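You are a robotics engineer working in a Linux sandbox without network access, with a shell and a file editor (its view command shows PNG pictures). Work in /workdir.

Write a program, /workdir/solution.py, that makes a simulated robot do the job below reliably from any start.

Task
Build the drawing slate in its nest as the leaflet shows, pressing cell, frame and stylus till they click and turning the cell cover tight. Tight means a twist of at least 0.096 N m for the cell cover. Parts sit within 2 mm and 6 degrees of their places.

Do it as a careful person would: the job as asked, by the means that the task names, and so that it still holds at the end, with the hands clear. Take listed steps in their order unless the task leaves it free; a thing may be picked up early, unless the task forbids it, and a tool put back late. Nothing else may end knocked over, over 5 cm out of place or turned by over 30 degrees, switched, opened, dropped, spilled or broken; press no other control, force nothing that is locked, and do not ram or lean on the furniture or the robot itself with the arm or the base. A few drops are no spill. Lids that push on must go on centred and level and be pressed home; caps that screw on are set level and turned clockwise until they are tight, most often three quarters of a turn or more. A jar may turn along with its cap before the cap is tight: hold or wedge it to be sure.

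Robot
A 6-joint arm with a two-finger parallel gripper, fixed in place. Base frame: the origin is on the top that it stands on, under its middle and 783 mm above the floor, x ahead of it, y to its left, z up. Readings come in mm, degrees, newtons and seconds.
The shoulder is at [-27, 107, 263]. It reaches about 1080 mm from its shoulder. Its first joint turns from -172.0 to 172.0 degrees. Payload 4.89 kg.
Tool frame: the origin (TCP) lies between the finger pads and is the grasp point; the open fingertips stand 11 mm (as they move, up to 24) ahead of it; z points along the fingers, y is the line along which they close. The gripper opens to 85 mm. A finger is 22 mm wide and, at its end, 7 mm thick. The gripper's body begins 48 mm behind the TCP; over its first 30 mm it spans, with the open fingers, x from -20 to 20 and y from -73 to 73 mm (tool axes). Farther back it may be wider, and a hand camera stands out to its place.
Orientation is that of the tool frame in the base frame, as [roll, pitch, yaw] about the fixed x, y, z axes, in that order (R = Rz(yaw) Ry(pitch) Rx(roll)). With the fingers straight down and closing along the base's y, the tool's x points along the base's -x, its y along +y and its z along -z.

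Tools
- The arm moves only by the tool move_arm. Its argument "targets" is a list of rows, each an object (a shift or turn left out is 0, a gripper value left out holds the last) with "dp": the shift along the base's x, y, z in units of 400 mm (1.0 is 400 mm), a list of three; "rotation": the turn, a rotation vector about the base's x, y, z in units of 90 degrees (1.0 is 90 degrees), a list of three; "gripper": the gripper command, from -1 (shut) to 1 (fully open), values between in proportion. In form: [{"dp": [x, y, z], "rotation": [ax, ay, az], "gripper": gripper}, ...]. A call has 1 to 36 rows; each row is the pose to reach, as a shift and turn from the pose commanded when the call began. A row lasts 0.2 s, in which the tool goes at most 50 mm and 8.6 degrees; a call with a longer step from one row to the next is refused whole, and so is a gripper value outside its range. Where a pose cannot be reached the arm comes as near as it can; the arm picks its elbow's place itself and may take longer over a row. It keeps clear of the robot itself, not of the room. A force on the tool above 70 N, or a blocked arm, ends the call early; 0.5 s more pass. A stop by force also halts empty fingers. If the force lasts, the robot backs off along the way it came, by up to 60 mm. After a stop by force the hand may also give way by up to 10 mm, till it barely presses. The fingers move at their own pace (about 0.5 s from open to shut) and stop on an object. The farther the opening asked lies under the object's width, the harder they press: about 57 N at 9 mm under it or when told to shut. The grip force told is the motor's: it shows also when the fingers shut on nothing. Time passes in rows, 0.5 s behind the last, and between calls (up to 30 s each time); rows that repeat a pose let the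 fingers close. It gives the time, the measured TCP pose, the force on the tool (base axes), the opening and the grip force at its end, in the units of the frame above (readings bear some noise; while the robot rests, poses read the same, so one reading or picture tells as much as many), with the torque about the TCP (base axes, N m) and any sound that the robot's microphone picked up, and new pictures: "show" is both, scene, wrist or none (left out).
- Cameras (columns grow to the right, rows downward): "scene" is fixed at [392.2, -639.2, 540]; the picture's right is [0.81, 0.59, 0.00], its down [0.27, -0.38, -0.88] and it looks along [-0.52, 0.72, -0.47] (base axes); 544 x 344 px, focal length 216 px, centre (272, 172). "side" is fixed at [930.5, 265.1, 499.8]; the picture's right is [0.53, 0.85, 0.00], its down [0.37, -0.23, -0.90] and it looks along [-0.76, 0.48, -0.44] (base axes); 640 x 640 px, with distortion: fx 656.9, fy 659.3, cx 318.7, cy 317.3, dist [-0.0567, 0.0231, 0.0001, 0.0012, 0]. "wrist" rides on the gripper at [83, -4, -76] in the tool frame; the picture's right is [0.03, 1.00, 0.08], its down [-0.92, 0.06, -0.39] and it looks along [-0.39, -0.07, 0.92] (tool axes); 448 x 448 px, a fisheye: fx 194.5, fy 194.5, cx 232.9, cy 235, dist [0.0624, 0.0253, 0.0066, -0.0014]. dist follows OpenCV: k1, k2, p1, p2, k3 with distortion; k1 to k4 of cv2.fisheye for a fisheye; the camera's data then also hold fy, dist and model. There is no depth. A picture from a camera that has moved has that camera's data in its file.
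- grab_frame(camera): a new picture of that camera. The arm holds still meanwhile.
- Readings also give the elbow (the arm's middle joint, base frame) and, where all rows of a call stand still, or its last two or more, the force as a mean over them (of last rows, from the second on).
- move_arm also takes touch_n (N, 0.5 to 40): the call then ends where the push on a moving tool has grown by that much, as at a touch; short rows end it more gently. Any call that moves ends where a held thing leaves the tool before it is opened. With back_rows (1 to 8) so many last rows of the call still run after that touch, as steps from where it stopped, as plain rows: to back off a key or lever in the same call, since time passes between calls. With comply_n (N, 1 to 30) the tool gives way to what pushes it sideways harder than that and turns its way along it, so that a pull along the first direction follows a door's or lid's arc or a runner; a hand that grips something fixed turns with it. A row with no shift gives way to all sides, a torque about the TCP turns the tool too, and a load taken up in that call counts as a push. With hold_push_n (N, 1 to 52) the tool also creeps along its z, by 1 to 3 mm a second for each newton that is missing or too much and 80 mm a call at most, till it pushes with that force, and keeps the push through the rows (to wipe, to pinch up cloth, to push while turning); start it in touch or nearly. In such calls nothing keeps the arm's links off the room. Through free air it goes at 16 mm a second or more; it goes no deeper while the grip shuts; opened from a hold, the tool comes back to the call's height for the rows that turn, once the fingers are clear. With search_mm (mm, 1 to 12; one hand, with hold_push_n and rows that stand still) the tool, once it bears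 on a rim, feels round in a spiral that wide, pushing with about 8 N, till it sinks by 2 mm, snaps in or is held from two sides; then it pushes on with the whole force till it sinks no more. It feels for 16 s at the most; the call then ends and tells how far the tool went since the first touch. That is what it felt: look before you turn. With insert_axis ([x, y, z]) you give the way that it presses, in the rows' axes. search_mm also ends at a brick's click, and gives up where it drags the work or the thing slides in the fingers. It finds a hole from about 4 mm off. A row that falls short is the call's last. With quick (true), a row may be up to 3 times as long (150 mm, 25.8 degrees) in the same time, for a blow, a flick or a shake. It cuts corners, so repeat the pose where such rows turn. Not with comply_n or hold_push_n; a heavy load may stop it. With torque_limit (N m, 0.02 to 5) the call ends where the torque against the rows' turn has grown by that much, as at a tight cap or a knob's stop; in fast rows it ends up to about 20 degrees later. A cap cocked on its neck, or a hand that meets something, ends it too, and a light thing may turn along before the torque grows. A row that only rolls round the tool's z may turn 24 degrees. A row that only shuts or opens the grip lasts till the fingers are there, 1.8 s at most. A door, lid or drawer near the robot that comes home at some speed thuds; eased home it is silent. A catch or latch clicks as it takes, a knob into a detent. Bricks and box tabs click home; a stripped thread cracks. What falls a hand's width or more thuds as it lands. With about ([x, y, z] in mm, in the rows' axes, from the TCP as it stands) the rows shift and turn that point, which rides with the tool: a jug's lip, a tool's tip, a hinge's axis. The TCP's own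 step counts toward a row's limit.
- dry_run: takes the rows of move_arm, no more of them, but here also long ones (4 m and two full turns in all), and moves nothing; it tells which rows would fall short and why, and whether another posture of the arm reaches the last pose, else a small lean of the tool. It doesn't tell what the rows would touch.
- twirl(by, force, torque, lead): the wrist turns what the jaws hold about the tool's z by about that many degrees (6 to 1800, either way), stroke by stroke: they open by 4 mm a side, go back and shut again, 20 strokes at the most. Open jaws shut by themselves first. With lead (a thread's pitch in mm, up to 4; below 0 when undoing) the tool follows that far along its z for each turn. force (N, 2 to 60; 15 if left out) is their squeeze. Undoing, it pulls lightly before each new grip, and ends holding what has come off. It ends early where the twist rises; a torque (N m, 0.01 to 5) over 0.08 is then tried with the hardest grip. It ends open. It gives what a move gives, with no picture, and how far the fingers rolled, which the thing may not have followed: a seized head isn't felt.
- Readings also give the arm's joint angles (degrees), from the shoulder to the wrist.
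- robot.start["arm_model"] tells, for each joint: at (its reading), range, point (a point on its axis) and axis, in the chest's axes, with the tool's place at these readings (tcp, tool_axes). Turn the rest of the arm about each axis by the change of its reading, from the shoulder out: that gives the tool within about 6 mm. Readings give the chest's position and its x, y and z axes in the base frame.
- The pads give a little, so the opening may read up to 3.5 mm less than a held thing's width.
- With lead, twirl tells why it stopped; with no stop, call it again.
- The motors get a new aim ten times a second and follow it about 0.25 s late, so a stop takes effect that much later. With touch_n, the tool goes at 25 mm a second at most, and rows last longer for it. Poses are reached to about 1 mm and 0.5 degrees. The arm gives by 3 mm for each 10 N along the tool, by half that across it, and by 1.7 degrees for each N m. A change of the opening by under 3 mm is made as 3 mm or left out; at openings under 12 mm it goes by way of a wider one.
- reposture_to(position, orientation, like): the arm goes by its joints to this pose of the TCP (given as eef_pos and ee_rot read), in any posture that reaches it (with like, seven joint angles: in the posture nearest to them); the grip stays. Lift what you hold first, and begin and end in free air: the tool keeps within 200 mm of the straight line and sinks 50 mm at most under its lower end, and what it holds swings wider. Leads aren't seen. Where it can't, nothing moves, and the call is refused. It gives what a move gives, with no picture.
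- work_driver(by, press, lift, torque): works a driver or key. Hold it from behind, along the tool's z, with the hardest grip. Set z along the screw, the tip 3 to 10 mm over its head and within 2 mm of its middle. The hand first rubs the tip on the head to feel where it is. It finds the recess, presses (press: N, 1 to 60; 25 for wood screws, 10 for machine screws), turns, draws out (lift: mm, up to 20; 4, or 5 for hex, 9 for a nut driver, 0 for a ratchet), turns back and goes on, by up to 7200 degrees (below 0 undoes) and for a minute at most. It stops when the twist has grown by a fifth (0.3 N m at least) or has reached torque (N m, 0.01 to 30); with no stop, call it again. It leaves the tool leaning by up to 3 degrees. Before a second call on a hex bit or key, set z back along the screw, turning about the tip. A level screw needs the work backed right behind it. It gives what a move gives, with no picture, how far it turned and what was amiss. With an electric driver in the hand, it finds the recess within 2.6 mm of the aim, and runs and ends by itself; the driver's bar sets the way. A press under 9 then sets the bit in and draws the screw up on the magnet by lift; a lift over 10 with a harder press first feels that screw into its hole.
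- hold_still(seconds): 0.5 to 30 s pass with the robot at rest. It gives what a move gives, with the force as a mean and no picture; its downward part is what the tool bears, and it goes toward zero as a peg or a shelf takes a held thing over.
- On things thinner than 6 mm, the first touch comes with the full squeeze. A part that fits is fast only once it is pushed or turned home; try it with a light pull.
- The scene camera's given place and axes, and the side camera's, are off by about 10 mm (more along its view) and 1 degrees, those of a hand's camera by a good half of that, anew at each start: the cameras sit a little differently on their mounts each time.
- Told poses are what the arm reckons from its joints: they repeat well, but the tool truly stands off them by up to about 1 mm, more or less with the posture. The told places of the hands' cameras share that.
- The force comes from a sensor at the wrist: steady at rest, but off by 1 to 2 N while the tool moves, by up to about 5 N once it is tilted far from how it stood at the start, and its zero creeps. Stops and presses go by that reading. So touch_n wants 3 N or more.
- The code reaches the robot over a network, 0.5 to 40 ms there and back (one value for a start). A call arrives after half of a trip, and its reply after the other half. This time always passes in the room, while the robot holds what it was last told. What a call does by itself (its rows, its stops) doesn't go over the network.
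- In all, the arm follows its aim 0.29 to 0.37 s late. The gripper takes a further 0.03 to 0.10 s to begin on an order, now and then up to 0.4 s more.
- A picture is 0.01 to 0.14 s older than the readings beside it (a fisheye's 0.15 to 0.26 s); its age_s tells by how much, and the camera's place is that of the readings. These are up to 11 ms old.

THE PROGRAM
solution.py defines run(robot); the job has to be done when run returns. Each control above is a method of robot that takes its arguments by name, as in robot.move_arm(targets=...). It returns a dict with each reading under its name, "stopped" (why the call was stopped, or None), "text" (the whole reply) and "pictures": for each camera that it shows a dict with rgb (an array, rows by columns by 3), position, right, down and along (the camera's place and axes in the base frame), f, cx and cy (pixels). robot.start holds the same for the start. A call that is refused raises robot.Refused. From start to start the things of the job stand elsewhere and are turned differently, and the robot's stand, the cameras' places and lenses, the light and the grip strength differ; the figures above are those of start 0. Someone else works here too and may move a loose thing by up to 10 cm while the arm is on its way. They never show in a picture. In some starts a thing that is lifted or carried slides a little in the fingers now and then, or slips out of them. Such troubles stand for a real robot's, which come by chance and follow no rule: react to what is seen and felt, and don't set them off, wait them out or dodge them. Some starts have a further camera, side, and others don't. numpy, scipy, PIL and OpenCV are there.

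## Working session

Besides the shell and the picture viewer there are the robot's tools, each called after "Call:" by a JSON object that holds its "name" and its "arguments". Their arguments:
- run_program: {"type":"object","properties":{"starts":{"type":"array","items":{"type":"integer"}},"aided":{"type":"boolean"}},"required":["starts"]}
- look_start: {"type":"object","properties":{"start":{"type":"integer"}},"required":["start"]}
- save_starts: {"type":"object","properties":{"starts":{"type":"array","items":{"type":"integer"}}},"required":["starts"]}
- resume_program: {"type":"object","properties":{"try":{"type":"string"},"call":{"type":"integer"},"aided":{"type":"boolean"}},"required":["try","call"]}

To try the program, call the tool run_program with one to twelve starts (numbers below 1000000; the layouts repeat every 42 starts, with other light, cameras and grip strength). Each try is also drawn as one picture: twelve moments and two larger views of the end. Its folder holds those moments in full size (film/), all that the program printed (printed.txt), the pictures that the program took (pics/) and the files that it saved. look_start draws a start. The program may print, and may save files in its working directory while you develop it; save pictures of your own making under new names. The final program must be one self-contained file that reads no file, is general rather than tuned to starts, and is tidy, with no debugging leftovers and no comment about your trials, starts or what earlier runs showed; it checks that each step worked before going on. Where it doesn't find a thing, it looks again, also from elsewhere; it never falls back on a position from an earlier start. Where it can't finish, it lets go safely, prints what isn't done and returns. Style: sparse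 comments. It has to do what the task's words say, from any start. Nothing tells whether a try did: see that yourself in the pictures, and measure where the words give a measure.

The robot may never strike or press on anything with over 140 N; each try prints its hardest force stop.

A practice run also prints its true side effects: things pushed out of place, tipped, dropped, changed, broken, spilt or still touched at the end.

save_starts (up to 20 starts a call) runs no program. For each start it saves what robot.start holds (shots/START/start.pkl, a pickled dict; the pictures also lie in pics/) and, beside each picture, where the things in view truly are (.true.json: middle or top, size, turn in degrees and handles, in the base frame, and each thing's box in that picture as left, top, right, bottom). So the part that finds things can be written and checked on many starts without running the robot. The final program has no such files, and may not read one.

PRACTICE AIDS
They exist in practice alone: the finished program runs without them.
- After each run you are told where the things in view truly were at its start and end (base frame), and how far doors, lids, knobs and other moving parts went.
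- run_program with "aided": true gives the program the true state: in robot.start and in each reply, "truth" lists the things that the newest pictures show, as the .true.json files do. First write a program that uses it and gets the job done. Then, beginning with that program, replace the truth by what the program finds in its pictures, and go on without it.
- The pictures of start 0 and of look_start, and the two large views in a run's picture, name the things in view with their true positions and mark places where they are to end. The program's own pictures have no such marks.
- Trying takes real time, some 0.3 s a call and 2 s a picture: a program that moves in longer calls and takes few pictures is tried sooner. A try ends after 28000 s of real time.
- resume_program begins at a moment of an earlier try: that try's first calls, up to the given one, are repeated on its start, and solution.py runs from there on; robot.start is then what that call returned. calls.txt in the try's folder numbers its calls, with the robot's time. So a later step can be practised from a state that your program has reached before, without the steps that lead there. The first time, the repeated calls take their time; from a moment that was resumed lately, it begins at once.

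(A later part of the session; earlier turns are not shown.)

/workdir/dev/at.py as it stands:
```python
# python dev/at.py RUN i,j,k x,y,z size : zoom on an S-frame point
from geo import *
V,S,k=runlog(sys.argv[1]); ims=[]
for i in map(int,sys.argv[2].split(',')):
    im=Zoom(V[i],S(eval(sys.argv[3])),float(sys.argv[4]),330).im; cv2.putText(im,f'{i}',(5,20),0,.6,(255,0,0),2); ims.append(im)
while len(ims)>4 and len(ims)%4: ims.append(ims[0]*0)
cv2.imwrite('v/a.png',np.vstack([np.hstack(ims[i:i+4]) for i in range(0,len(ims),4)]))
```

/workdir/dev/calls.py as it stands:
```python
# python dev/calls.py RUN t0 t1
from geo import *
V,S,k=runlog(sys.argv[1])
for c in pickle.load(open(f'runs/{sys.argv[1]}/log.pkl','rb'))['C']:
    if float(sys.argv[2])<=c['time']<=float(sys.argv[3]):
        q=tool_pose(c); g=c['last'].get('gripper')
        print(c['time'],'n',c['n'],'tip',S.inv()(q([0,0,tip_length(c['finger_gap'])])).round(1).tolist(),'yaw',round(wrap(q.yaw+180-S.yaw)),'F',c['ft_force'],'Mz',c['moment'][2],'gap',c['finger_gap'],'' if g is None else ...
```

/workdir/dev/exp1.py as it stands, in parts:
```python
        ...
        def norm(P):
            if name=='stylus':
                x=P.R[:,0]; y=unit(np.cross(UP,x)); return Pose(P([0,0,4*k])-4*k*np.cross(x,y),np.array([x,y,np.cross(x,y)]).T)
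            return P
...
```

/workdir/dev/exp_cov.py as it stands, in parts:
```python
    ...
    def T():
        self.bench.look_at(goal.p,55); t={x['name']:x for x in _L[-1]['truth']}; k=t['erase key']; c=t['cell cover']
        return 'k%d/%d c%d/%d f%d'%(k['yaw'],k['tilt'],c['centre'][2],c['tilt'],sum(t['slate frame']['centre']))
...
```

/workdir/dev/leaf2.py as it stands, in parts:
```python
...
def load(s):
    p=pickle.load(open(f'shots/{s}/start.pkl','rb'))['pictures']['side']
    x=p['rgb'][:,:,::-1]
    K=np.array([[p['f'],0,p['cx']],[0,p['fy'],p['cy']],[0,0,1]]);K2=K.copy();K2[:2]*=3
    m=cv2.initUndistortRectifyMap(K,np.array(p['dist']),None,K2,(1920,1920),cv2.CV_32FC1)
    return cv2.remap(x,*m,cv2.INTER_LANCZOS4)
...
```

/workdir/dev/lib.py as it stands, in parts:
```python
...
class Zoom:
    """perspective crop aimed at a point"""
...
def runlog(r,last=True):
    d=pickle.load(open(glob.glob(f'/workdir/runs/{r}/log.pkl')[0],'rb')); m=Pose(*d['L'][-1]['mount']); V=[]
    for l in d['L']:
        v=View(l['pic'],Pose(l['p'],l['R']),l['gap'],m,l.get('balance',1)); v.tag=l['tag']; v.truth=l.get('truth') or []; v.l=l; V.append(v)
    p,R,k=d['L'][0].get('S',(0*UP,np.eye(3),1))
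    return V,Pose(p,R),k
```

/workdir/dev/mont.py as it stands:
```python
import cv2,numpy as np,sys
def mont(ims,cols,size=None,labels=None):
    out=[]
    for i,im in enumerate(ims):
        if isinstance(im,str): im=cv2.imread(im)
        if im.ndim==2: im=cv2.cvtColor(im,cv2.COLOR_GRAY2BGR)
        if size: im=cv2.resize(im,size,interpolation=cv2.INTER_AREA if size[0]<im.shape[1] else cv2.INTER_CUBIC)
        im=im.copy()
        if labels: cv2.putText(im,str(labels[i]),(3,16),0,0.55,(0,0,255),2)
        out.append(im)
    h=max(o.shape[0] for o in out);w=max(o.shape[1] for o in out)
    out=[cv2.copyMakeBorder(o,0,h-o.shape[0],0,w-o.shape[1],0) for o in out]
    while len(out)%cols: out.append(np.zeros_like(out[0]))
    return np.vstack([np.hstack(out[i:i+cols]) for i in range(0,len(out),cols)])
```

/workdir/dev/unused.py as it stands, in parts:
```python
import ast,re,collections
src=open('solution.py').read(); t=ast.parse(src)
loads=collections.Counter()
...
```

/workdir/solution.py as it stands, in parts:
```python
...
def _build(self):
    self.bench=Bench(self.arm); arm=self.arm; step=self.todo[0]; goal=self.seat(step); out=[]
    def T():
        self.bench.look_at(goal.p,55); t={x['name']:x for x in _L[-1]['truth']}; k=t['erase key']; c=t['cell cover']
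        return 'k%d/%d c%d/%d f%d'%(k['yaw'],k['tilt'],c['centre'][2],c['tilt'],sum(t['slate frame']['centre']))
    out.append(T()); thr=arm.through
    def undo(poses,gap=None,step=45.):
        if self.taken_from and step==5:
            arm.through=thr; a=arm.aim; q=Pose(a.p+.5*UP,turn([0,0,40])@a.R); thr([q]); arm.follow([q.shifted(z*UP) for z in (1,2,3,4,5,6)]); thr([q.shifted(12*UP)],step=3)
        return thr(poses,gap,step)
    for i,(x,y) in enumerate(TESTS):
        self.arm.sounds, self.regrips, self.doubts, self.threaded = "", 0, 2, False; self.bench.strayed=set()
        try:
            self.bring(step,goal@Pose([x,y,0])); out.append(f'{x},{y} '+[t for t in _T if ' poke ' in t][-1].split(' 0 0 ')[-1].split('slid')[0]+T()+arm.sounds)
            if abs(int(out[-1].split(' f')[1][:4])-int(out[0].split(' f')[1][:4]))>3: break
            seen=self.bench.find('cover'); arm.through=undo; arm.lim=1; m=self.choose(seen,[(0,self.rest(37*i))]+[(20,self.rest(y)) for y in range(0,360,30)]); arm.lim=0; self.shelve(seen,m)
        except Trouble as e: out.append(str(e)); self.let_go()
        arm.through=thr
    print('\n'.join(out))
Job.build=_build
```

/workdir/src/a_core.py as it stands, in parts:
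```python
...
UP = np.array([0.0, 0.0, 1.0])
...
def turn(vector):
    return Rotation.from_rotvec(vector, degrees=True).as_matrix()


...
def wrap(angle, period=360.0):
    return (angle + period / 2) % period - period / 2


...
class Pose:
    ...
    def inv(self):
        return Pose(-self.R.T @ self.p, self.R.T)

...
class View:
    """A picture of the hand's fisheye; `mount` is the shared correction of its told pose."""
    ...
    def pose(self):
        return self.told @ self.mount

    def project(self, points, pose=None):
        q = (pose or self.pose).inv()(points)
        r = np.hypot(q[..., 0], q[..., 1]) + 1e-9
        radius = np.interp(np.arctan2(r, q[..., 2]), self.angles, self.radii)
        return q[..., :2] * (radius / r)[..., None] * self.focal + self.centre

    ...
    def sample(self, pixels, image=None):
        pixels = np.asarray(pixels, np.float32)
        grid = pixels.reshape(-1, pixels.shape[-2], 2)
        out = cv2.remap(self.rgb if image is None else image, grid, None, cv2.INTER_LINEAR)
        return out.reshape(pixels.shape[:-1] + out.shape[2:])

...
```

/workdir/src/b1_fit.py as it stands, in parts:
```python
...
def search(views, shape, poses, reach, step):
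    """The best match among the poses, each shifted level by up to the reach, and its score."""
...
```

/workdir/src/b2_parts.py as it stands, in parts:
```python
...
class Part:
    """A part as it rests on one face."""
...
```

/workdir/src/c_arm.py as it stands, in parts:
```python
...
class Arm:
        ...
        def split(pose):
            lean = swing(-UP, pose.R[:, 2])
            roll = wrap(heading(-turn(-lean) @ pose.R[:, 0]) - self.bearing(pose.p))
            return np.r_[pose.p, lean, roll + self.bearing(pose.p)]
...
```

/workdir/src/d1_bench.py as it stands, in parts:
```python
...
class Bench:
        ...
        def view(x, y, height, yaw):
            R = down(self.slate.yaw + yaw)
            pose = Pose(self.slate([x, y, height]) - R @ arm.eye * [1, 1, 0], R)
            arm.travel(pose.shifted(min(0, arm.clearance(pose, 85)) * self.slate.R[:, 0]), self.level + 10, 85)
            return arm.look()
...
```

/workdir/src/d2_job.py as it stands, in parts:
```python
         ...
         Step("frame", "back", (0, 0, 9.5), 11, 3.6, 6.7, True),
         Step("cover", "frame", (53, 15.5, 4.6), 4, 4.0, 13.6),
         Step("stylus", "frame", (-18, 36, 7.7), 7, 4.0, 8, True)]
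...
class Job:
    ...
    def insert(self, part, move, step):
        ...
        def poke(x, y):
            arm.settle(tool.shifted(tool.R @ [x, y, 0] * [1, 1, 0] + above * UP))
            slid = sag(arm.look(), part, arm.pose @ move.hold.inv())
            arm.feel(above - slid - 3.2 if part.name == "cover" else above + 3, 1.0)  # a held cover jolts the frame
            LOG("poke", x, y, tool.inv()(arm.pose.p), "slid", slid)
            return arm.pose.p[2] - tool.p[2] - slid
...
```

```bash
cd /workdir && grep -n "def runlog" -A8 dev/lib.py; sed -n '/^class View/,/^class Plan/p' src/a_core.py; cat > dev/t.py <<'E'
from geo import *
D=pickle.load(open('dev/keys.pkl','rb')); ims=[]
sel=[x for x in D if not x['up']]+[x for x in D if x['up'] and x['seat']==1][::8][:8]+[x for x in D if x['up'] and x['seat']==0][::9][:8]
rows=[]
for x in sel:
    V=[View(l['pic'],Pose(l['p'],l['R']),l['gap'],Pose(*l['mount']),l['balance']) for l in x['L']]
    rows.append(np.vstack([Zoom(v,x['p']+9*UP,22,125).im for v in V[:2]]))
cv2.imwrite('v/a.png',np.vstack([np.hstack(rows[i:i+8]) for i in (0,8,16)]))
E
python dev/t.py
```

```text
51:def runlog(r,last=True):
52-    d=pickle.load(open(glob.glob(f'/workdir/runs/{r}/log.pkl')[0],'rb')); m=Pose(*d['L'][-1]['mount']); V=[]
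53-    for l in d['L']:
54-        v=View(l['pic'],Pose(l['p'],l['R']),l['gap'],m,l.get('balance',1)); v.tag=l['tag']; v.truth=l.get('truth') or []; v.l=l; V.append(v)
55-    p,R,k=d['L'][0].get('S',(0*UP,np.eye(3),1))
56-    return V,Pose(p,R),k
class View:
    """A picture of the hand's fisheye; `mount` is the shared correction of its told pose."""

    def __init__(self, picture, tool, gap, mount, balance=1.0):
        u, _, v = np.linalg.svd(np.array([picture["right"], picture["down"], picture["along"]], float).T)
        self.told = Pose(picture["position"], u @ v)
        self.tool, self.gap, self.mount = tool, gap, mount
        self.rgb = np.float32(np.asarray(picture["rgb"]) * balance)
        self.focal = np.array([picture["f"], picture.get("fy", picture["f"])])
        self.centre = np.array([picture["cx"], picture["cy"]])
        self.angles = np.linspace(0, 1.6, 400)
        self.radii = self.angles * np.polyval(np.r_[np.asarray(picture["dist"])[::-1], 1], self.angles ** 2)
        self.clear = self._clear_mask()

    @property
    def pose(self):
        return self.told @ self.mount

    def project(self, points, pose=None):
        q = (pose or self.pose).inv()(points)
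        r = np.hypot(q[..., 0], q[..., 1]) + 1e-9
        radius = np.interp(np.arctan2(r, q[..., 2]), self.angles, self.radii)
        return q[..., :2] * (radius / r)[..., None] * self.focal + self.centre

    def rays(self, pixels):
        x = (np.asarray(pixels, float) - self.centre) / self.focal
        angle = np.interp(norm(x, axis=-1), self.radii, self.angles)[..., None]
        return np.concatenate([unit(x) * np.sin(angle), np.cos(angle)], -1) @ self.pose.R.T

    def on_level(self, pixels, z):
        rays, eye = self.rays(pixels), self.pose.p
        return eye + rays * (z - eye[2]) / np.minimum(rays[..., 2:], -0.05)

    def sample(self, pixels, image=None):
        pixels = np.asarray(pixels, np.float32)
        grid = pixels.reshape(-1, pixels.shape[-2], 2)
        out = cv2.remap(self.rgb if image is None else image, grid, None, cv2.INTER_LINEAR)
        return out.reshape(pixels.shape[:-1] + out.shape[2:])

    def sees(self, pixels):
        return self.sample(pixels, self.clear) > 0.99

    def _clear_mask(self):
        """One where neither the hand nor the lens's rim is in the picture."""
        lit = (cv2.blur(self.rgb.max(2), (5, 5)) > 16).astype(np.uint8)
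        mask = np.zeros(lit.shape, np.uint8)
        cv2.fillConvexPoly(mask, cv2.convexHull(cv2.findNonZero(lit)), 1)
        mask = cv2.erode(mask, np.ones((13, 13), np.uint8), borderValue=0)
        tip, half = tip_length(self.gap), self.gap / 2
        boxes = [((-40, 17), (y, y + 20), (-70, tip - 36)) for y in range(-80, 80, 20)]
        for side in (-1, 1):
            boxes.append(((-12, 12), (side * (half - 1), side * (half + 8.5)), (tip - 40, tip + 1)))
            boxes.append(((-12, 12), (side * half, side * (half + 16)), (tip - 40, tip - 6)))
        for box in boxes:
            outline = self.project(self.tool(corners(*box)))
            cv2.fillConvexPoly(mask, cv2.convexHull(np.int32(np.round(outline))), 0)
        return mask.astype(np.float32)


class Plan:
```

View /workdir/v/a.png

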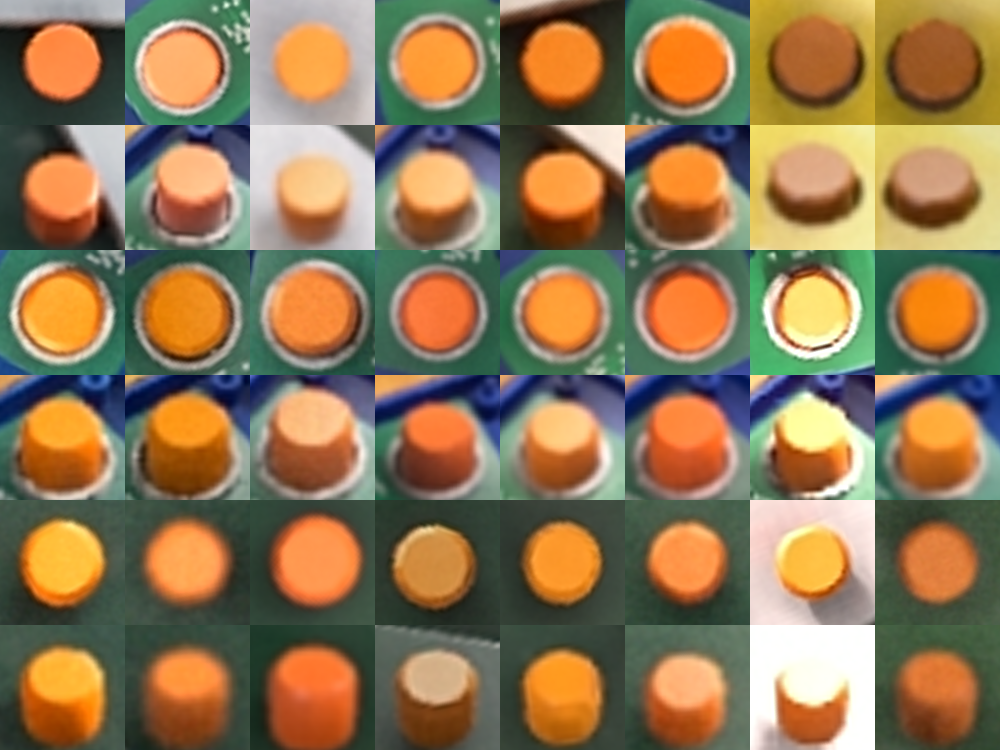

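```bash
cd /workdir && cat > dev/t.py <<'E'
from geo import *
D=pickle.load(open('dev/keys.pkl','rb'))
def face(view,part,pose,frac,lim):
    R=part.size[0]/2; top=pose(UP*part.size[2])
    ways=turn(np.outer(np.arange(0,360,10),UP))[:,:,0]; radii=np.arange(0,1.4,.02)*R
    for _ in range(2):
        c=view.sample(view.project(top+ways[:,None]*radii[:,None]))
        d=np.maximum.accumulate(norm(c-c[:,:25].mean((0,1)),axis=-1),1)
        r=radii[np.minimum((d<np.maximum(lim,frac*d[:,-1:])).sum(1),69)]
        top=top+2*(r@ways)/len(r)
    return r/R
out=[]
for x in D:
    V=[View(l['pic'],Pose(l['p'],l['R']),l['gap'],Pose(*l['mount']),l['balance']) for l in x['L']]
    part=Part('key',np.array([14,14,12.6])*x['k'],None,0,[]); P=Pose(x['p'],x['R'])
    out.append([[f(face(v,part,P,*a)) for v in V[:2]] for a in ((.5,10),(.3,14),(.15,16),(0,20)) for f in (np.mean,lambda r:np.percentile(r[:18]+r[18:],25)/2)])
out=np.array(out); up=np.array([x['up'] for x in D])
for j in range(out.shape[1]):
    for v in (0,1): print(j,v,'up',np.percentile(out[up,j,v],[5,50,90,97,100]).round(2),'down',np.sort(out[~up,j,v]).round(2))
E
python dev/t.py
```

```text
0 0 up [0.92 0.98 1.01 1.04 1.13] down [0.98 0.99 0.99 0.99 0.99 1.   1.04 1.09]
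0 1 up [0.82 0.92 0.98 1.01 1.09] down [0.93 0.94 0.95 0.98 0.98 0.99 1.   1.  ]
1 0 up [0.89 0.96 1.   1.02 1.12] down [0.96 0.96 0.97 0.98 0.99 1.   1.02 1.07]
1 1 up [0.81 0.87 0.92 0.97 1.09] down [0.92 0.93 0.94 0.95 0.97 0.97 0.97 0.98]
2 0 up [0.83 0.89 0.93 0.95 1.02] down [0.93 0.93 0.93 0.93 0.93 0.95 0.96 0.99]
2 1 up [0.75 0.84 0.88 0.92 1.2 ] down [0.84 0.85 0.86 0.91 0.91 0.92 0.92 0.93]
3 0 up [0.8  0.88 0.91 0.93 1.01] down [0.9  0.91 0.91 0.93 0.93 0.95 0.95 0.98]
3 1 up [0.74 0.8  0.83 0.85 1.13] down [0.82 0.83 0.85 0.88 0.89 0.9  0.91 0.91]
4 0 up [0.77 0.82 0.85 0.87 0.9 ] down [0.83 0.87 0.87 0.87 0.9  0.9  0.91 0.91]
4 1 up [0.7  0.76 0.79 0.84 1.21] down [0.73 0.81 0.82 0.83 0.83 0.84 0.86 0.87]
5 0 up [0.74 0.8  0.84 0.86 0.87] down [0.82 0.85 0.85 0.86 0.87 0.89 0.9  0.9 ]
5 1 up [0.67 0.73 0.76 0.78 1.12] down [0.69 0.79 0.79 0.81 0.81 0.81 0.84 0.85]
6 0 up [0.75 0.79 0.82 0.84 0.85] down [0.83 0.84 0.87 0.87 0.88 0.89 0.89 0.91]
6 1 up [0.67 0.73 0.77 0.81 1.22] down [0.77 0.79 0.79 0.8  0.81 0.83 0.83 0.84]
7 0 up [0.73 0.77 0.8  0.82 0.83] down [0.82 0.82 0.86 0.86 0.87 0.87 0.87 0.89]
7 1 up [0.64 0.7  0.73 0.75 1.12] down [0.75 0.76 0.77 0.78 0.78 0.82 0.82 0.83]
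```

```bash
cd /workdir && cat > dev/t2.py <<'E'
from geo import *
import re
rows=[]
for f in sorted(glob.glob('runs/0[34]*/log.txt')):
    r=f.split('/')[1]
    if int(r[:3])<33: continue
    name=None
    for l in open(f):
        w=l.split()
        if len(w)>3 and w[2]=='inspect': name=w[3]
        if len(w)>3 and w[2]=='poke' and name=='cover':
            V,S,k=runlog(r); i=int(w[1][1:])
            def g(i,n,step):
                for j in range(i,i+4*step,step):
                    for t in V[j].truth if 0<=j<len(V) else []:
                        if t['name']==n: return t
            a,b=g(i,'erase key',-1),g(i+1,'erase key',1); c,d=g(i,'cell cover',-1),g(i+1,'cell cover',1); fr=g(i,'slate frame',-1); f2=g(i+1,'slate frame',1)
            if a and b and c['tilt']<20:
                hole=np.array(fr['centre'])+turn([0,0,S.yaw])@[53*k,15.5*k,0]
                v=np.array(re.search(r'\[(.*?)\]',l).group(1).split(),float)
                C=pickle.load(open(f[:-3]+'pkl','rb'))['C']; cc=[x for x in C if x['time']<=float(w[0])+.5][-1]
                now=np.array(c['centre'])+np.array(cc['eef_pos'])-V[i].tool.p
                rows.append([*(S.R.T@(now-hole))[:2],*(S.R.T@(now-d['centre']))[:2],c['tilt'],abs(wrap(b['yaw']-a['yaw']))+b['tilt'],abs(wrap(d['yaw']-c['yaw'])),k,*cc['ft_force']])
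            break
R=np.array(rows); np.set_printoptions(suppress=True,precision=1,linewidth=200)
print(len(R),R[:,:4].mean(0).round(2).tolist(),R[:,:4].std(0).round(2).tolist()); o=np.argsort(-R[:,5]); print(R[o[:14]]); 
print('calm',np.hypot(*((R[:,:2]+R[:,2:4])/2).T)[R[:,5]<2].round(1), R[R[:,5]<2,4])
E
python dev/t2.py
```

```text
64 [0.02, 0.26, -0.02, 0.05] [0.56, 0.53, 0.46, 0.38]
[[ -0.2   0.6   0.    0.1   1.  180.    0.    1.    0.6   0.6   1.2]
 [ -0.3   0.7  -0.5  -0.2   0.  180.    0.    0.9  -0.5  -0.5   1.3]
 [ -0.4   1.2  -0.8   0.1   0.  128.    1.    1.   -0.1  -1.2   0.8]
 [ -0.4   0.1  -0.4   0.3   1.   54.    0.    1.   -0.4   1.6   0.1]
 [  0.5   0.3   0.3  -0.1   1.   15.    1.    1.    0.2  -0.6   0.9]
 [ -0.6   0.5   0.2  -0.2   2.    8.    1.    1.    0.4   0.7   1. ]
 [ -0.   -0.1  -0.    0.1   0.    5.    0.    1.   -1.    0.2   2.2]
 [ -0.3   0.2  -0.1  -0.2   1.    4.    0.    1.   -0.3   0.7   0.9]
 [  0.9   1.4   0.4   1.2   0.    3.    0.    1.1  -0.8   0.5   0.3]
 [  0.5  -0.    0.4  -0.    1.    3.    0.    0.9  -0.3   1.    1. ]
 [  0.2   0.3   1.4  -0.2   1.    3.    0.    1.    1.5   0.3   1.1]
 [  0.2   1.2   0.9   0.7   2.    3.    0.    1.    0.2   0.3   0.3]
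 [  1.2  -0.3   0.2  -0.    1.    2.    0.    1.    0.7  -0.2   1.8]
 [ -0.3  -0.4   0.1   0.1   0.    2.    0.    0.9  -0.1   0.5   1.2]]
calm [0.9 0.5 0.7 0.5 0.1 1.1 0.2 0.9 0.7 0.8 0.9 0.7 0.7 0.4 0.2 0.6 0.7 0.9 0.9 0.5 0.3 0.6 0.6 0.7 0.4 0.6 0.3 0.9 0.6 0.5 0.6 0.1 0.1 0.4 0.5 0.5 0.7 0.3 0.3 0.5 0.4 0.4 0.5 0.6 0.7 0.4] [0. 0. 0. 0. 2. 0. 0. 0. 1. 1. 1. 0. 1. 0. 1. 1. 1. 1. 1. 0. 0. 1. 1. 0. 0. 0. 0. 0. 1. 0. 1. 1. 2. 0. 1. 0. 2. 1. 1. 0. 1. 0. 0. 1. 0. 0.]
```

```bash
cd /workdir && python - <<'E'
import re
s=open('solution.py').read()
s=re.sub(r"TESTS=.*\n","TESTS=[(0,0)]*12+[(r*x,r*y) for r in (.5,.7,.9,1.1) for x,y in ((1,0),(0,1),(-1,0),(0,-1))]\n",s)
s=s.replace("out.append(f'{x},{y} '+[t for t in _T if ' poke ' in t][-1].split(' 0 0 ')[-1].split('slid')[0]+T()+arm.sounds)","out.append(T()+arm.sounds)").replace("print('\\n'.join(out))","print(' '.join(o.split(' f1')[0].replace(' c26/0','')[:40] for o in out))")
open('solution.py','w').write(s)
E
```

```text
(no output)
```

Call:
{"name": "resume_program", "arguments": {"try": "049_start81", "call": 383, "aided": true}}

```text
start 81: the program ran to its end; ended at 1134 s after 298 calls; force stops 0; side effects: none; picture: runs/058_start81/film.png
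truly, at the start (base frame, mm): round magnet middle [741.0, 37.0, 9.0], turned 14.0 degrees; round magnet middle [831.0, 64.0, 9.0], turned 8.0 degrees; slate circuit board middle [629.0, 85.0, 11.0], turned -6.0 degrees; erase key middle [998.0, 49.0, 0.0], turned -54.0 degrees; lock slider middle [876.0, 159.0, 11.0], turned -53.0 degrees; screen panel middle [507.0, 83.0, 10.0], turned -175.0 degrees; coin cell middle [924.0, 87.0, 8.0], turned 6.0 degrees; slate frame middle [557.0, 240.0, 10.0], turned 118.0 degrees; cell cover middle [876.0, 68.0, 7.0], turned -173.0 degrees; stylus middle [487.0, -16.0, 4.0], turned 169.0 degrees; slate parts board middle [555.0, 118.0, 3.0], turned 3.0 degrees
truly, at the end (base frame, mm): slate circuit board middle [829.0, 218.0, 20.0], turned -13.0 degrees; erase key middle [786.0, 208.0, 32.0], turned -180.0 degrees; lock slider middle [783.0, 188.0, 22.0], turned 168.0 degrees; screen panel middle [757.0, 235.0, 22.0], turned 168.0 degrees; slate frame middle [775.0, 230.0, 27.0], turned -12.0 degrees; cell cover middle [833.0, 235.0, 34.0], turned -126.0 degrees; stylus middle [487.0, -16.0, 4.0], turned 169.0 degrees; slate back middle [775.0, 230.0, 17.0], turned -12.0 degrees; small parts board middle [855.0, 65.0, 0.0], turned 14.0 degrees; slate parts board middle [555.0, 118.0, 3.0], turned 3.0 degrees; battery middle [561.0, 451.0, 4.0], turned -167.0 degrees; slate leaflet middle [1104.0, 271.0, 130.0], turned 8.0 degrees; toy handle number two middle [558.0, 462.0, 0.0], turned -167.0 degrees; front shell middle [516.0, 449.0, 4.0], turned 11.0 degrees; battery lead middle [534.0, 481.0, 11.0]
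k-73/0 c7/0 k-73/0 k-159/67 k-159/67 k-159/66 k-180/71 c34/0
troubles 0
```

```bash
cd /workdir && grep -n "poke\|TROUBLE\|carried" runs/058_start81/log.txt | cut -c1-80; python - <<'E'
import pickle,numpy as np
d=pickle.load(open('runs/058_start81/log.pkl','rb'))
last=None
for i,l in enumerate(d['L']):
    t={x['name']:x for x in l['truth']}
    if 'erase key' in t:
        k=(t['erase key']['yaw'],t['erase key']['tilt'],t['erase key']['centre'])
        if k!=last: print(i,l['tag'],k,end='; ')
        last=k
E
python dev/calls.py 058_start81 778 795 | cut -c1-120
```

```text
5:  698 #5 carried -0.17 | hand [ 0.27 -0.02 -6.82] 75 tilt 1
6:  713 #6 poke 0 0 [ 0.19 0.36 -3.09] slid 0.00
16:  798 #17 carried 0.13 | hand [-0.37 -0.4 -6.09] -121 tilt 0
17:  812 #18 poke 0 0 [-0.11 -0.17 -2.88] slid 0.00
27:  891 #29 carried 0.13 | hand [ 0.42 0.01 -6.7 ] -90 tilt 0
28:  895 #30 poke 0 0 [ 0.26 0.1 -4.09] slid 0.50
38:  978 #41 carried 0.13 | hand [-0.44 0.18 -6. ] 165 tilt 0
39:  981 #42 poke 0 0 [-0.17 0.25 -3.55] slid 0.00
49: 1061 #53 carried -0.17 | hand [ 0.03 -0.53 -5.52] 104 tilt 0
50: 1066 #54 poke 0 0 [ 0.09 -0.39 -9.19] slid 0.00
51: 1075 #55 poke 1.20 0 [ 0.9 -0.11 -9.09] slid 0.00
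52: 1082 #56 poke -1.20 0 [-1.39 0.47 -9.19] slid 0.00
53: 1086 #57 poke 0 1.10 [-0. 0.83 -9.19] slid 0.00
54: 1092 #58 poke 0 -1.10 [ 0.35 -0.7 -9.09] slid 0.00
55: 1105 #59 poke 2.50 0 [ 2.31 -0.25 -9.19] slid 0.00
56: 1116 #60 poke -2.50 0 [-2.54 0.29 -9.19] slid 0.00
57: 1121 #61 poke 0 0 [ 0.34 -0.06 -9.09] slid 0.00
0  (-73.0, 0, [840.0, 200.0, 18.0]); 19  (-159.0, 67, [799.0, 190.0, 25.0]); 23 cover:grip (-159.0, 66, [798.0, 190.0, 25.0]); 25  (-159.0, 67, [798.0, 190.0, 25.0]); 28 cover:grip (-159.0, 66, [798.0, 190.0, 24.0]); 29 cover:carried (-159.0, 67, [798.0, 190.0, 25.0]); 36 cover:shelved (-159.0, 66, [798.0, 190.0, 24.0]); 37  (-159.0, 66, [798.0, 190.0, 25.0]); 40 cover:grip (-159.0, 66, [798.0, 190.0, 24.0]); 47 cover:grip (-159.0, 67, [798.0, 190.0, 24.0]); 48 cover:shelved (-154.0, 67, [731.0, 160.0, 33.0]); 52 cover:grip (-154.0, 70, [731.0, 160.0, 33.0]); 53 cover:carried (-179.0, 70, [786.0, 207.0, 38.0]); 54  (-180.0, 70, [786.0, 207.0, 33.0]); 55  (-180.0, 70, [785.0, 208.0, 33.0]); 56  (-179.0, 70, [786.0, 206.0, 34.0]); 57  (-180.0, 70, [786.0, 208.0, 33.0]); 58  (-180.0, 70, [785.0, 207.0, 33.0]); 59  (-180.0, 70, [784.0, 209.0, 33.0]); 60  (-180.0, 70, [787.0, 205.0, 33.0]); 61  (-180.0, 71, [786.0, 208.0, 33.0]); 62  (-180.0, 71, [786.0, 208.0, 32.0]); 779.4 n 5 tip [-19.1, 0.6, 33.3] yaw 84 F [0.0, -1.3, -0.1] Mz 0.0 gap 37.2 37.4 0.1   
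781.1 n 5 tip [-19.1, 0.7, 33.2] yaw 84 F [-0.5, -1.1, -0.3] Mz -0.02 gap 37.2 37.4 0.1   
782.7 n 5 tip [-19.1, 0.9, 33.2] yaw 84 F [-0.3, -1.1, -0.4] Mz 0.02 gap 37.2 37.4 0.1   
784.4 n 5 tip [-19.2, 1.0, 33.2] yaw 84 F [-0.1, -1.1, -0.2] Mz 0.01 gap 37.2 37.4 0.0   
786.1 n 5 tip [-19.2, 1.1, 33.0] yaw 84 F [-0.2, -1.1, 0.0] Mz 0.0 gap 37.2 37.4 0.1   
789.1 n 12 tip [-18.8, 1.1, 15.1] yaw 84 F [-0.5, -1.0, 0.1] Mz 0.01 gap 37.2  0.1 {'touch_n': 3.5}  
790.6 n 3 tip [-18.8, 1.1, 14.3] yaw 84 F [-0.2, -1.2, 0.4] Mz 0.01 gap 29.5 25.4 17.3   
792.3 n 5 tip [-18.9, 1.2, 26.3] yaw 84 F [-0.2, -1.5, -0.3] Mz -0.02 gap 29.5  17.2   
```

```bash
cd /workdir && python dev/calls.py 058_start81 808 820 | cut -c1-150; python dev/calls.py 057_start81 1264 1275 | cut -c1-150;  python dev/calls.py 049_start81 690 702 | cut -c1-150; python dev/at.py 058_start81 18,19 40,0,18 110
```

```text
809.5 n 5 tip [55.2, 15.3, 26.0] yaw -60 F [-0.2, -0.8, -0.3] Mz 0.01 gap 29.5  17.4   
811.6 n 7 tip [55.3, 15.8, 18.5] yaw -60 F [-0.8, 0.2, -1.0] Mz 0.0 gap 29.5  17.5 {'touch_n': 3.5}  
813.1 n 3 tip [55.4, 15.4, 19.3] yaw -60 F [0.1, -1.4, -0.3] Mz 0.01 gap 34.4 34.4 0.1   
815.0 n 6 tip [55.4, 15.5, 35.3] yaw -60 F [-0.2, -1.2, -0.7] Mz -0.02 gap 34.4  0.1   
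816.3 n 3 tip [55.3, 15.6, 36.7] yaw -60 F [-0.4, -1.5, -0.5] Mz -0.01 gap 34.4  0.0   
819.6 n 13 tip [26.3, -60.4, 36.8] yaw -107 F [-0.3, -1.7, -0.1] Mz -0.01 gap 34.4  0.1   
1264.4 n 5 tip [53.5, 15.9, 25.8] yaw -60 F [-0.9, -1.7, 0.9] Mz 0.0 gap 29.5  17.1   
1266.0 n 5 tip [53.7, 16.0, 26.0] yaw -60 F [-0.6, -1.5, 0.3] Mz -0.02 gap 29.5  16.7   
1268.2 n 7 tip [54.7, 16.2, 19.2] yaw -60 F [1.8, -0.4, -0.1] Mz 0.02 gap 29.5  17.1 {'touch_n': 3.5}  
1269.6 n 3 tip [53.9, 15.7, 19.7] yaw -60 F [-0.9, -1.5, 0.1] Mz -0.01 gap 34.4 34.4 0.2   
1271.5 n 6 tip [53.7, 16.0, 35.8] yaw -60 F [-1.1, -1.3, -0.1] Mz -0.01 gap 34.4  0.1   
1272.9 n 3 tip [53.5, 16.1, 36.7] yaw -60 F [-0.6, -1.3, 0.1] Mz 0.0 gap 34.4  0.1   
690.6 n 5 tip [55.0, 16.4, 25.7] yaw -60 F [-0.4, -1.1, -0.6] Mz 0.02 gap 29.2  20.8   
692.3 n 5 tip [55.0, 16.3, 25.7] yaw -60 F [0.0, -1.0, -0.3] Mz 0.01 gap 29.2  21.3   
695.3 n 13 tip [55.2, 16.2, 17.3] yaw -60 F [-0.1, -1.2, 0.8] Mz 0.03 gap 29.2  21.2 {'touch_n': 3.5} stopped in row 12: the force on the tool changed
696.8 n 3 tip [55.2, 16.2, 17.7] yaw -60 F [-0.1, -1.3, 0.0] Mz 0.02 gap 34.0 34.4 0.1   
698.7 n 6 tip [55.2, 16.2, 33.2] yaw -60 F [-0.2, -1.1, -0.6] Mz 0.01 gap 34.0  0.1   
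700.0 n 3 tip [55.2, 16.4, 36.1] yaw -60 F [-0.1, -1.5, -0.5] Mz -0.01 gap 34.0  0.1   
```

View /workdir/v/a.png

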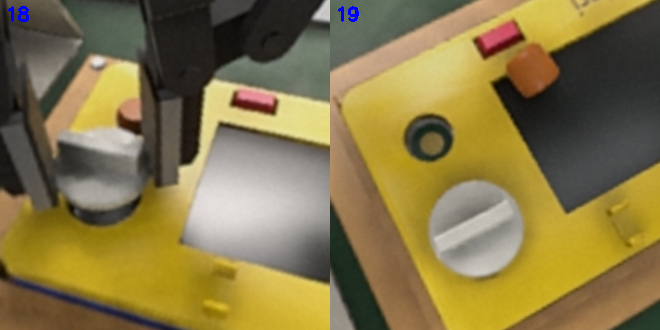

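```bash
cd /workdir
cat > dev/t2.py <<'E'
from geo import *
import re
for r in ('054_start81','056_start81','057_start81','058_start81'):
    V,S,k=runlog(r); C=pickle.load(open(f'runs/{r}/log.pkl','rb'))['C']
    for l in open(f'runs/{r}/log.txt'):
        w=l.split()
        if len(w)>3 and w[2]=='poke':
            i=[i for i,x in enumerate(C) if x['time']<=float(w[0])+.5][-1]; z=-float(re.search(r'\[(.*?)\]',l).group(1).split()[2])
            if z<5: print(r[:3],z,round(S.inv()(C[i+1]['eef_pos'])[2]-23.7,1),(np.array(C[i]['ft_force'])-C[i-1]['ft_force']).round(1),(np.array(C[i]['eef_pos'])-C[i+1]['eef_pos']).round(1))
E
python dev/t2.py
```

```text
054 3.15 19.0 [0.2 0.1 0. ] [0.  0.  0.1]
056 2.78 18.4 [-0.2  0.3  0.6] [0. 0. 0.]
056 3.59 18.7 [ 0.1 -0.2  0. ] [ 0.  -0.1  0.1]
057 3.0 18.6 [ 0.  -0.2  0.7] [ 0.  -0.1  0. ]
057 3.38 19.0 [ 0.1 -0.3  0.8] [0. 0. 0.]
057 3.42 19.2 [-0.1  0.2 -0.1] [0.  0.  0.1]
057 3.47 19.4 [-0.1  0.3 -0.6] [0.1 0.  0. ]
057 3.26 19.0 [0.  0.3 0.3] [0. 0. 0.]
057 3.2 19.0 [-0.1 -0.2  0.3] [ 0.1 -0.1  0. ]
057 3.32 19.2 [ 2.4  1.1 -0.4] [0.7 0.6 0. ]
057 2.64 21.8 [-0.4 -0.1  0.4] [0.1 0.  0.1]
058 3.09 18.4 [ 0.4 -0.4  0.2] [ 0.  -0.1  0. ]
058 2.88 18.8 [-0.6  1.  -0.7] [-0.2  0.3 -0.3]
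058 4.09 19.5 [ 0.  -0.1  0.3] [0.  0.  0.1]
058 3.55 19.3 [-0.1 -0.1  0. ] [0.  0.  0.1]
```

```bash
cd /workdir && sed -i 's/above - slid - 3.2 if/above - slid - 4.4 if/; s/Step("cover", "frame", (53, 15.5, 4.6), 4, 4.0, 13.6)/Step("cover", "frame", (53, 15.5, 4.6), 4, 5.8, 13.6)/' solution.py src/d2_job.py && grep -c "slid - 4.4" solution.py
```

```text
1
```

Call:
{"name": "resume_program", "arguments": {"try": "049_start81", "call": 383, "aided": true}}

```text
start 81: the program ran to its end; ended at 1002 s after 220 calls; force stops 0; side effects: none; picture: runs/059_start81/film.png
truly, at the start (base frame, mm): round magnet middle [741.0, 37.0, 9.0], turned 14.0 degrees; round magnet middle [831.0, 64.0, 9.0], turned 8.0 degrees; slate circuit board middle [629.0, 85.0, 11.0], turned -6.0 degrees; erase key middle [998.0, 49.0, 0.0], turned -54.0 degrees; lock slider middle [876.0, 159.0, 11.0], turned -53.0 degrees; screen panel middle [507.0, 83.0, 10.0], turned -175.0 degrees; coin cell middle [924.0, 87.0, 8.0], turned 6.0 degrees; slate frame middle [557.0, 240.0, 10.0], turned 118.0 degrees; cell cover middle [876.0, 68.0, 7.0], turned -173.0 degrees; stylus middle [487.0, -16.0, 4.0], turned 169.0 degrees; slate parts board middle [555.0, 118.0, 3.0], turned 3.0 degrees
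truly, at the end (base frame, mm): erase key middle [823.0, 200.0, 26.0], turned 79.0 degrees; lock slider middle [780.0, 191.0, 22.0], turned 165.0 degrees; screen panel middle [758.0, 239.0, 22.0], turned 164.0 degrees; slate frame middle [775.0, 233.0, 27.0], turned -15.0 degrees; cell cover middle [833.0, 234.0, 34.0], turned -21.0 degrees; stylus middle [487.0, -16.0, 4.0], turned 169.0 degrees; slate back middle [775.0, 233.0, 17.0], turned -15.0 degrees; small parts board middle [855.0, 65.0, 0.0], turned 14.0 degrees; slate parts board middle [555.0, 118.0, 3.0], turned 3.0 degrees; battery middle [561.0, 451.0, 4.0], turned -167.0 degrees; slate leaflet middle [1104.0, 271.0, 130.0], turned 8.0 degrees; toy handle number two middle [558.0, 462.0, 0.0], turned -167.0 degrees; front shell middle [516.0, 449.0, 4.0], turned 11.0 degrees; battery lead middle [534.0, 481.0, 11.0]
k-73/0 c7/0 k-73/0 k116/180 k117/180 k79/180 c34/0
troubles 0
```

```bash
cd /workdir && sed -i "s/for r in (.*):/for r in sys.argv[1:]:/" dev/t2.py && python dev/t2.py 059_start81; cat > dev/kt.py <<'E'
import pickle,sys
d=pickle.load(open(f'runs/{sys.argv[1]}/log.pkl','rb'))
last=None
for i,l in enumerate(d['L']):
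    t={x['name']:x for x in l['truth']}
    if 'erase key' in t:
        k=(t['erase key']['yaw'],t['erase key']['tilt'])
        if k!=last: print(i,l['tag'],k,end='; ')
        last=k
E
python dev/kt.py 059_start81; grep "poke\|grip" runs/059_start81/log.txt | cut -c1-75 | head -9
```

```text
059 4.18 19.3 [ 0.  -0.1  0.5] [0. 0. 0.]
059 4.49 20.1 [0.2 0.4 0. ] [0.1 0.  0.1]
059 4.45 20.1 [0.3 0.  0.5] [0.  0.  0.1]
0  (-73.0, 0); 19  (116.0, 180); 24 cover:shelved (117.0, 180); 36 cover:shelved (155.0, 180); 40 cover:grip (141.0, 180); 41 cover:carried (79.0, 180); 43  (79.0, 179); 44  (78.0, 180); 45  (79.0, 179); 46  (79.0, 180); 48  (78.0, 179); 49  (79.0, 180);   690 #4 grip [0.1 0. 0.56] -0.17 16.90 | hand [ 0.18 0.08 -7.02] 75 tilt 0
  700 #6 poke 0 0 [ 0.27 0.02 -4.18] slid 0.00
  727 #11 grip [ 0.27 0. -0.13] -0.17 17.20 | hand [-0.33 -0.11 -6.52] 74 t
  766 #16 grip [ 0.23 -0. -0.03] 0.13 16.80 | hand [-0.52 0.54 -6.5 ] -120 
  777 #18 poke 0 0 [-0.27 0.06 -4.49] slid 0.00
  810 #23 grip [-0.06 0. -0.05] 0.13 17.30 | hand [ 0.12 0.36 -6.7 ] -136 t
  852 #28 grip [-0.12 -0. -0.07] 0.13 17.50 | hand [-0.01 -0.2 -6.2 ] -91 t
  869 #30 poke 0 0 [ 0.24 -0.45 -4.45] slid 0.00
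  896 #35 grip [ 0.15 -0. -0.04] 0.13 17.10 | hand [-0.16 0.04 -6.2 ] -90 t
```

```bash
cd /workdir && cat > dev/t.py <<'E'
from geo import *
D=pickle.load(open('dev/keys.pkl','rb'))
def face(view,part,pose,lim,rel):
    rays=turn(np.outer(np.arange(0,360,10),UP))[:,None,:,0]*np.arange(0,.7,.01)[:,None]
    c=view.sample(view.project(pose((rays+UP)*part.size)))
    m=c[:,:25].mean((0,1))
    even=np.cumprod(norm(c-m,axis=-1)[:,25:]<lim+rel*norm(m),1).sum(1)/100+.25
    w=even[:18]+even[18:]
    return [np.percentile(w,q) for q in (10,25,50)]
out=[]
A=((14,0),(20,0),(26,0),(0,.07),(10,.035))
for x in D:
    V=[View(l['pic'],Pose(l['p'],l['R']),l['gap'],Pose(*l['mount']),l['balance']) for l in x['L']]
    part=Part('key',np.array([14,14,12.6])*x['k'],None,0,[]); P=Pose(x['p'],x['R'])
    out.append([sum([face(v,part,P,*a) for a in A],[]) for v in V[:2]])
out=np.array(out); up=np.array([x['up'] for x in D])
for j in range(out.shape[2]):
    a,b=out[:,0,j],out[:,1,j]
    for n,s in (('mean',(a+np.minimum(a,b))/2),):
        print(A[j//3],j%3,n,'up',np.median(s[up]).round(3),np.sort(s[up])[-4:].round(3).tolist(),'down',np.sort(s[~up]).round(3).tolist(), 'd',((s[~up].mean()-s[up].mean())/s[up].std()).round(1))
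E
python dev/t.py
```

```text
(14, 0) 0 mean up 0.685 [0.73, 0.735, 0.744, 0.75] down [0.665, 0.67, 0.692, 0.734, 0.748, 0.774, 0.792, 0.804] d 1.6
(14, 0) 1 mean up 0.698 [0.742, 0.745, 0.75, 0.76] down [0.695, 0.723, 0.735, 0.751, 0.758, 0.786, 0.816, 0.818] d 2.0
(14, 0) 2 mean up 0.72 [0.76, 0.76, 0.762, 0.77] down [0.75, 0.765, 0.775, 0.775, 0.8, 0.815, 0.83, 0.84] d 3.0
(20, 0) 0 mean up 0.724 [0.764, 0.765, 0.77, 0.77] down [0.767, 0.778, 0.795, 0.8, 0.81, 0.827, 0.842, 0.848] d 3.6
(20, 0) 1 mean up 0.735 [0.771, 0.772, 0.776, 0.78] down [0.786, 0.791, 0.801, 0.811, 0.825, 0.845, 0.861, 0.866] d 4.0
(20, 0) 2 mean up 0.751 [0.795, 0.795, 0.795, 0.808] down [0.802, 0.808, 0.82, 0.825, 0.838, 0.85, 0.872, 0.883] d 3.8
(26, 0) 0 mean up 0.748 [0.785, 0.787, 0.787, 0.788] down [0.792, 0.805, 0.82, 0.83, 0.84, 0.868, 0.87, 0.87] d 4.1
(26, 0) 1 mean up 0.757 [0.795, 0.798, 0.802, 0.805] down [0.815, 0.816, 0.831, 0.84, 0.85, 0.871, 0.89, 0.895] d 4.3
(26, 0) 2 mean up 0.775 [0.82, 0.822, 0.822, 0.835] down [0.822, 0.835, 0.845, 0.852, 0.858, 0.892, 0.905, 0.908] d 3.8
(0, 0.07) 0 mean up 0.728 [0.765, 0.767, 0.767, 0.774] down [0.68, 0.777, 0.778, 0.805, 0.818, 0.824, 0.834, 0.865] d 2.9
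(0, 0.07) 1 mean up 0.74 [0.771, 0.78, 0.781, 0.798] down [0.752, 0.791, 0.796, 0.82, 0.826, 0.838, 0.841, 0.885] d 3.7
(0, 0.07) 2 mean up 0.755 [0.795, 0.795, 0.805, 0.825] down [0.805, 0.82, 0.83, 0.84, 0.845, 0.848, 0.855, 0.902] d 4.0
(10, 0.035) 0 mean up 0.727 [0.764, 0.764, 0.765, 0.767] down [0.768, 0.774, 0.778, 0.805, 0.805, 0.827, 0.834, 0.86] d 3.7
(10, 0.035) 1 mean up 0.738 [0.772, 0.772, 0.776, 0.788] down [0.79, 0.796, 0.816, 0.82, 0.822, 0.831, 0.855, 0.876] d 4.3
(10, 0.035) 2 mean up 0.755 [0.792, 0.795, 0.8, 0.815] down [0.802, 0.812, 0.83, 0.83, 0.842, 0.848, 0.862, 0.895] d 4.0
```

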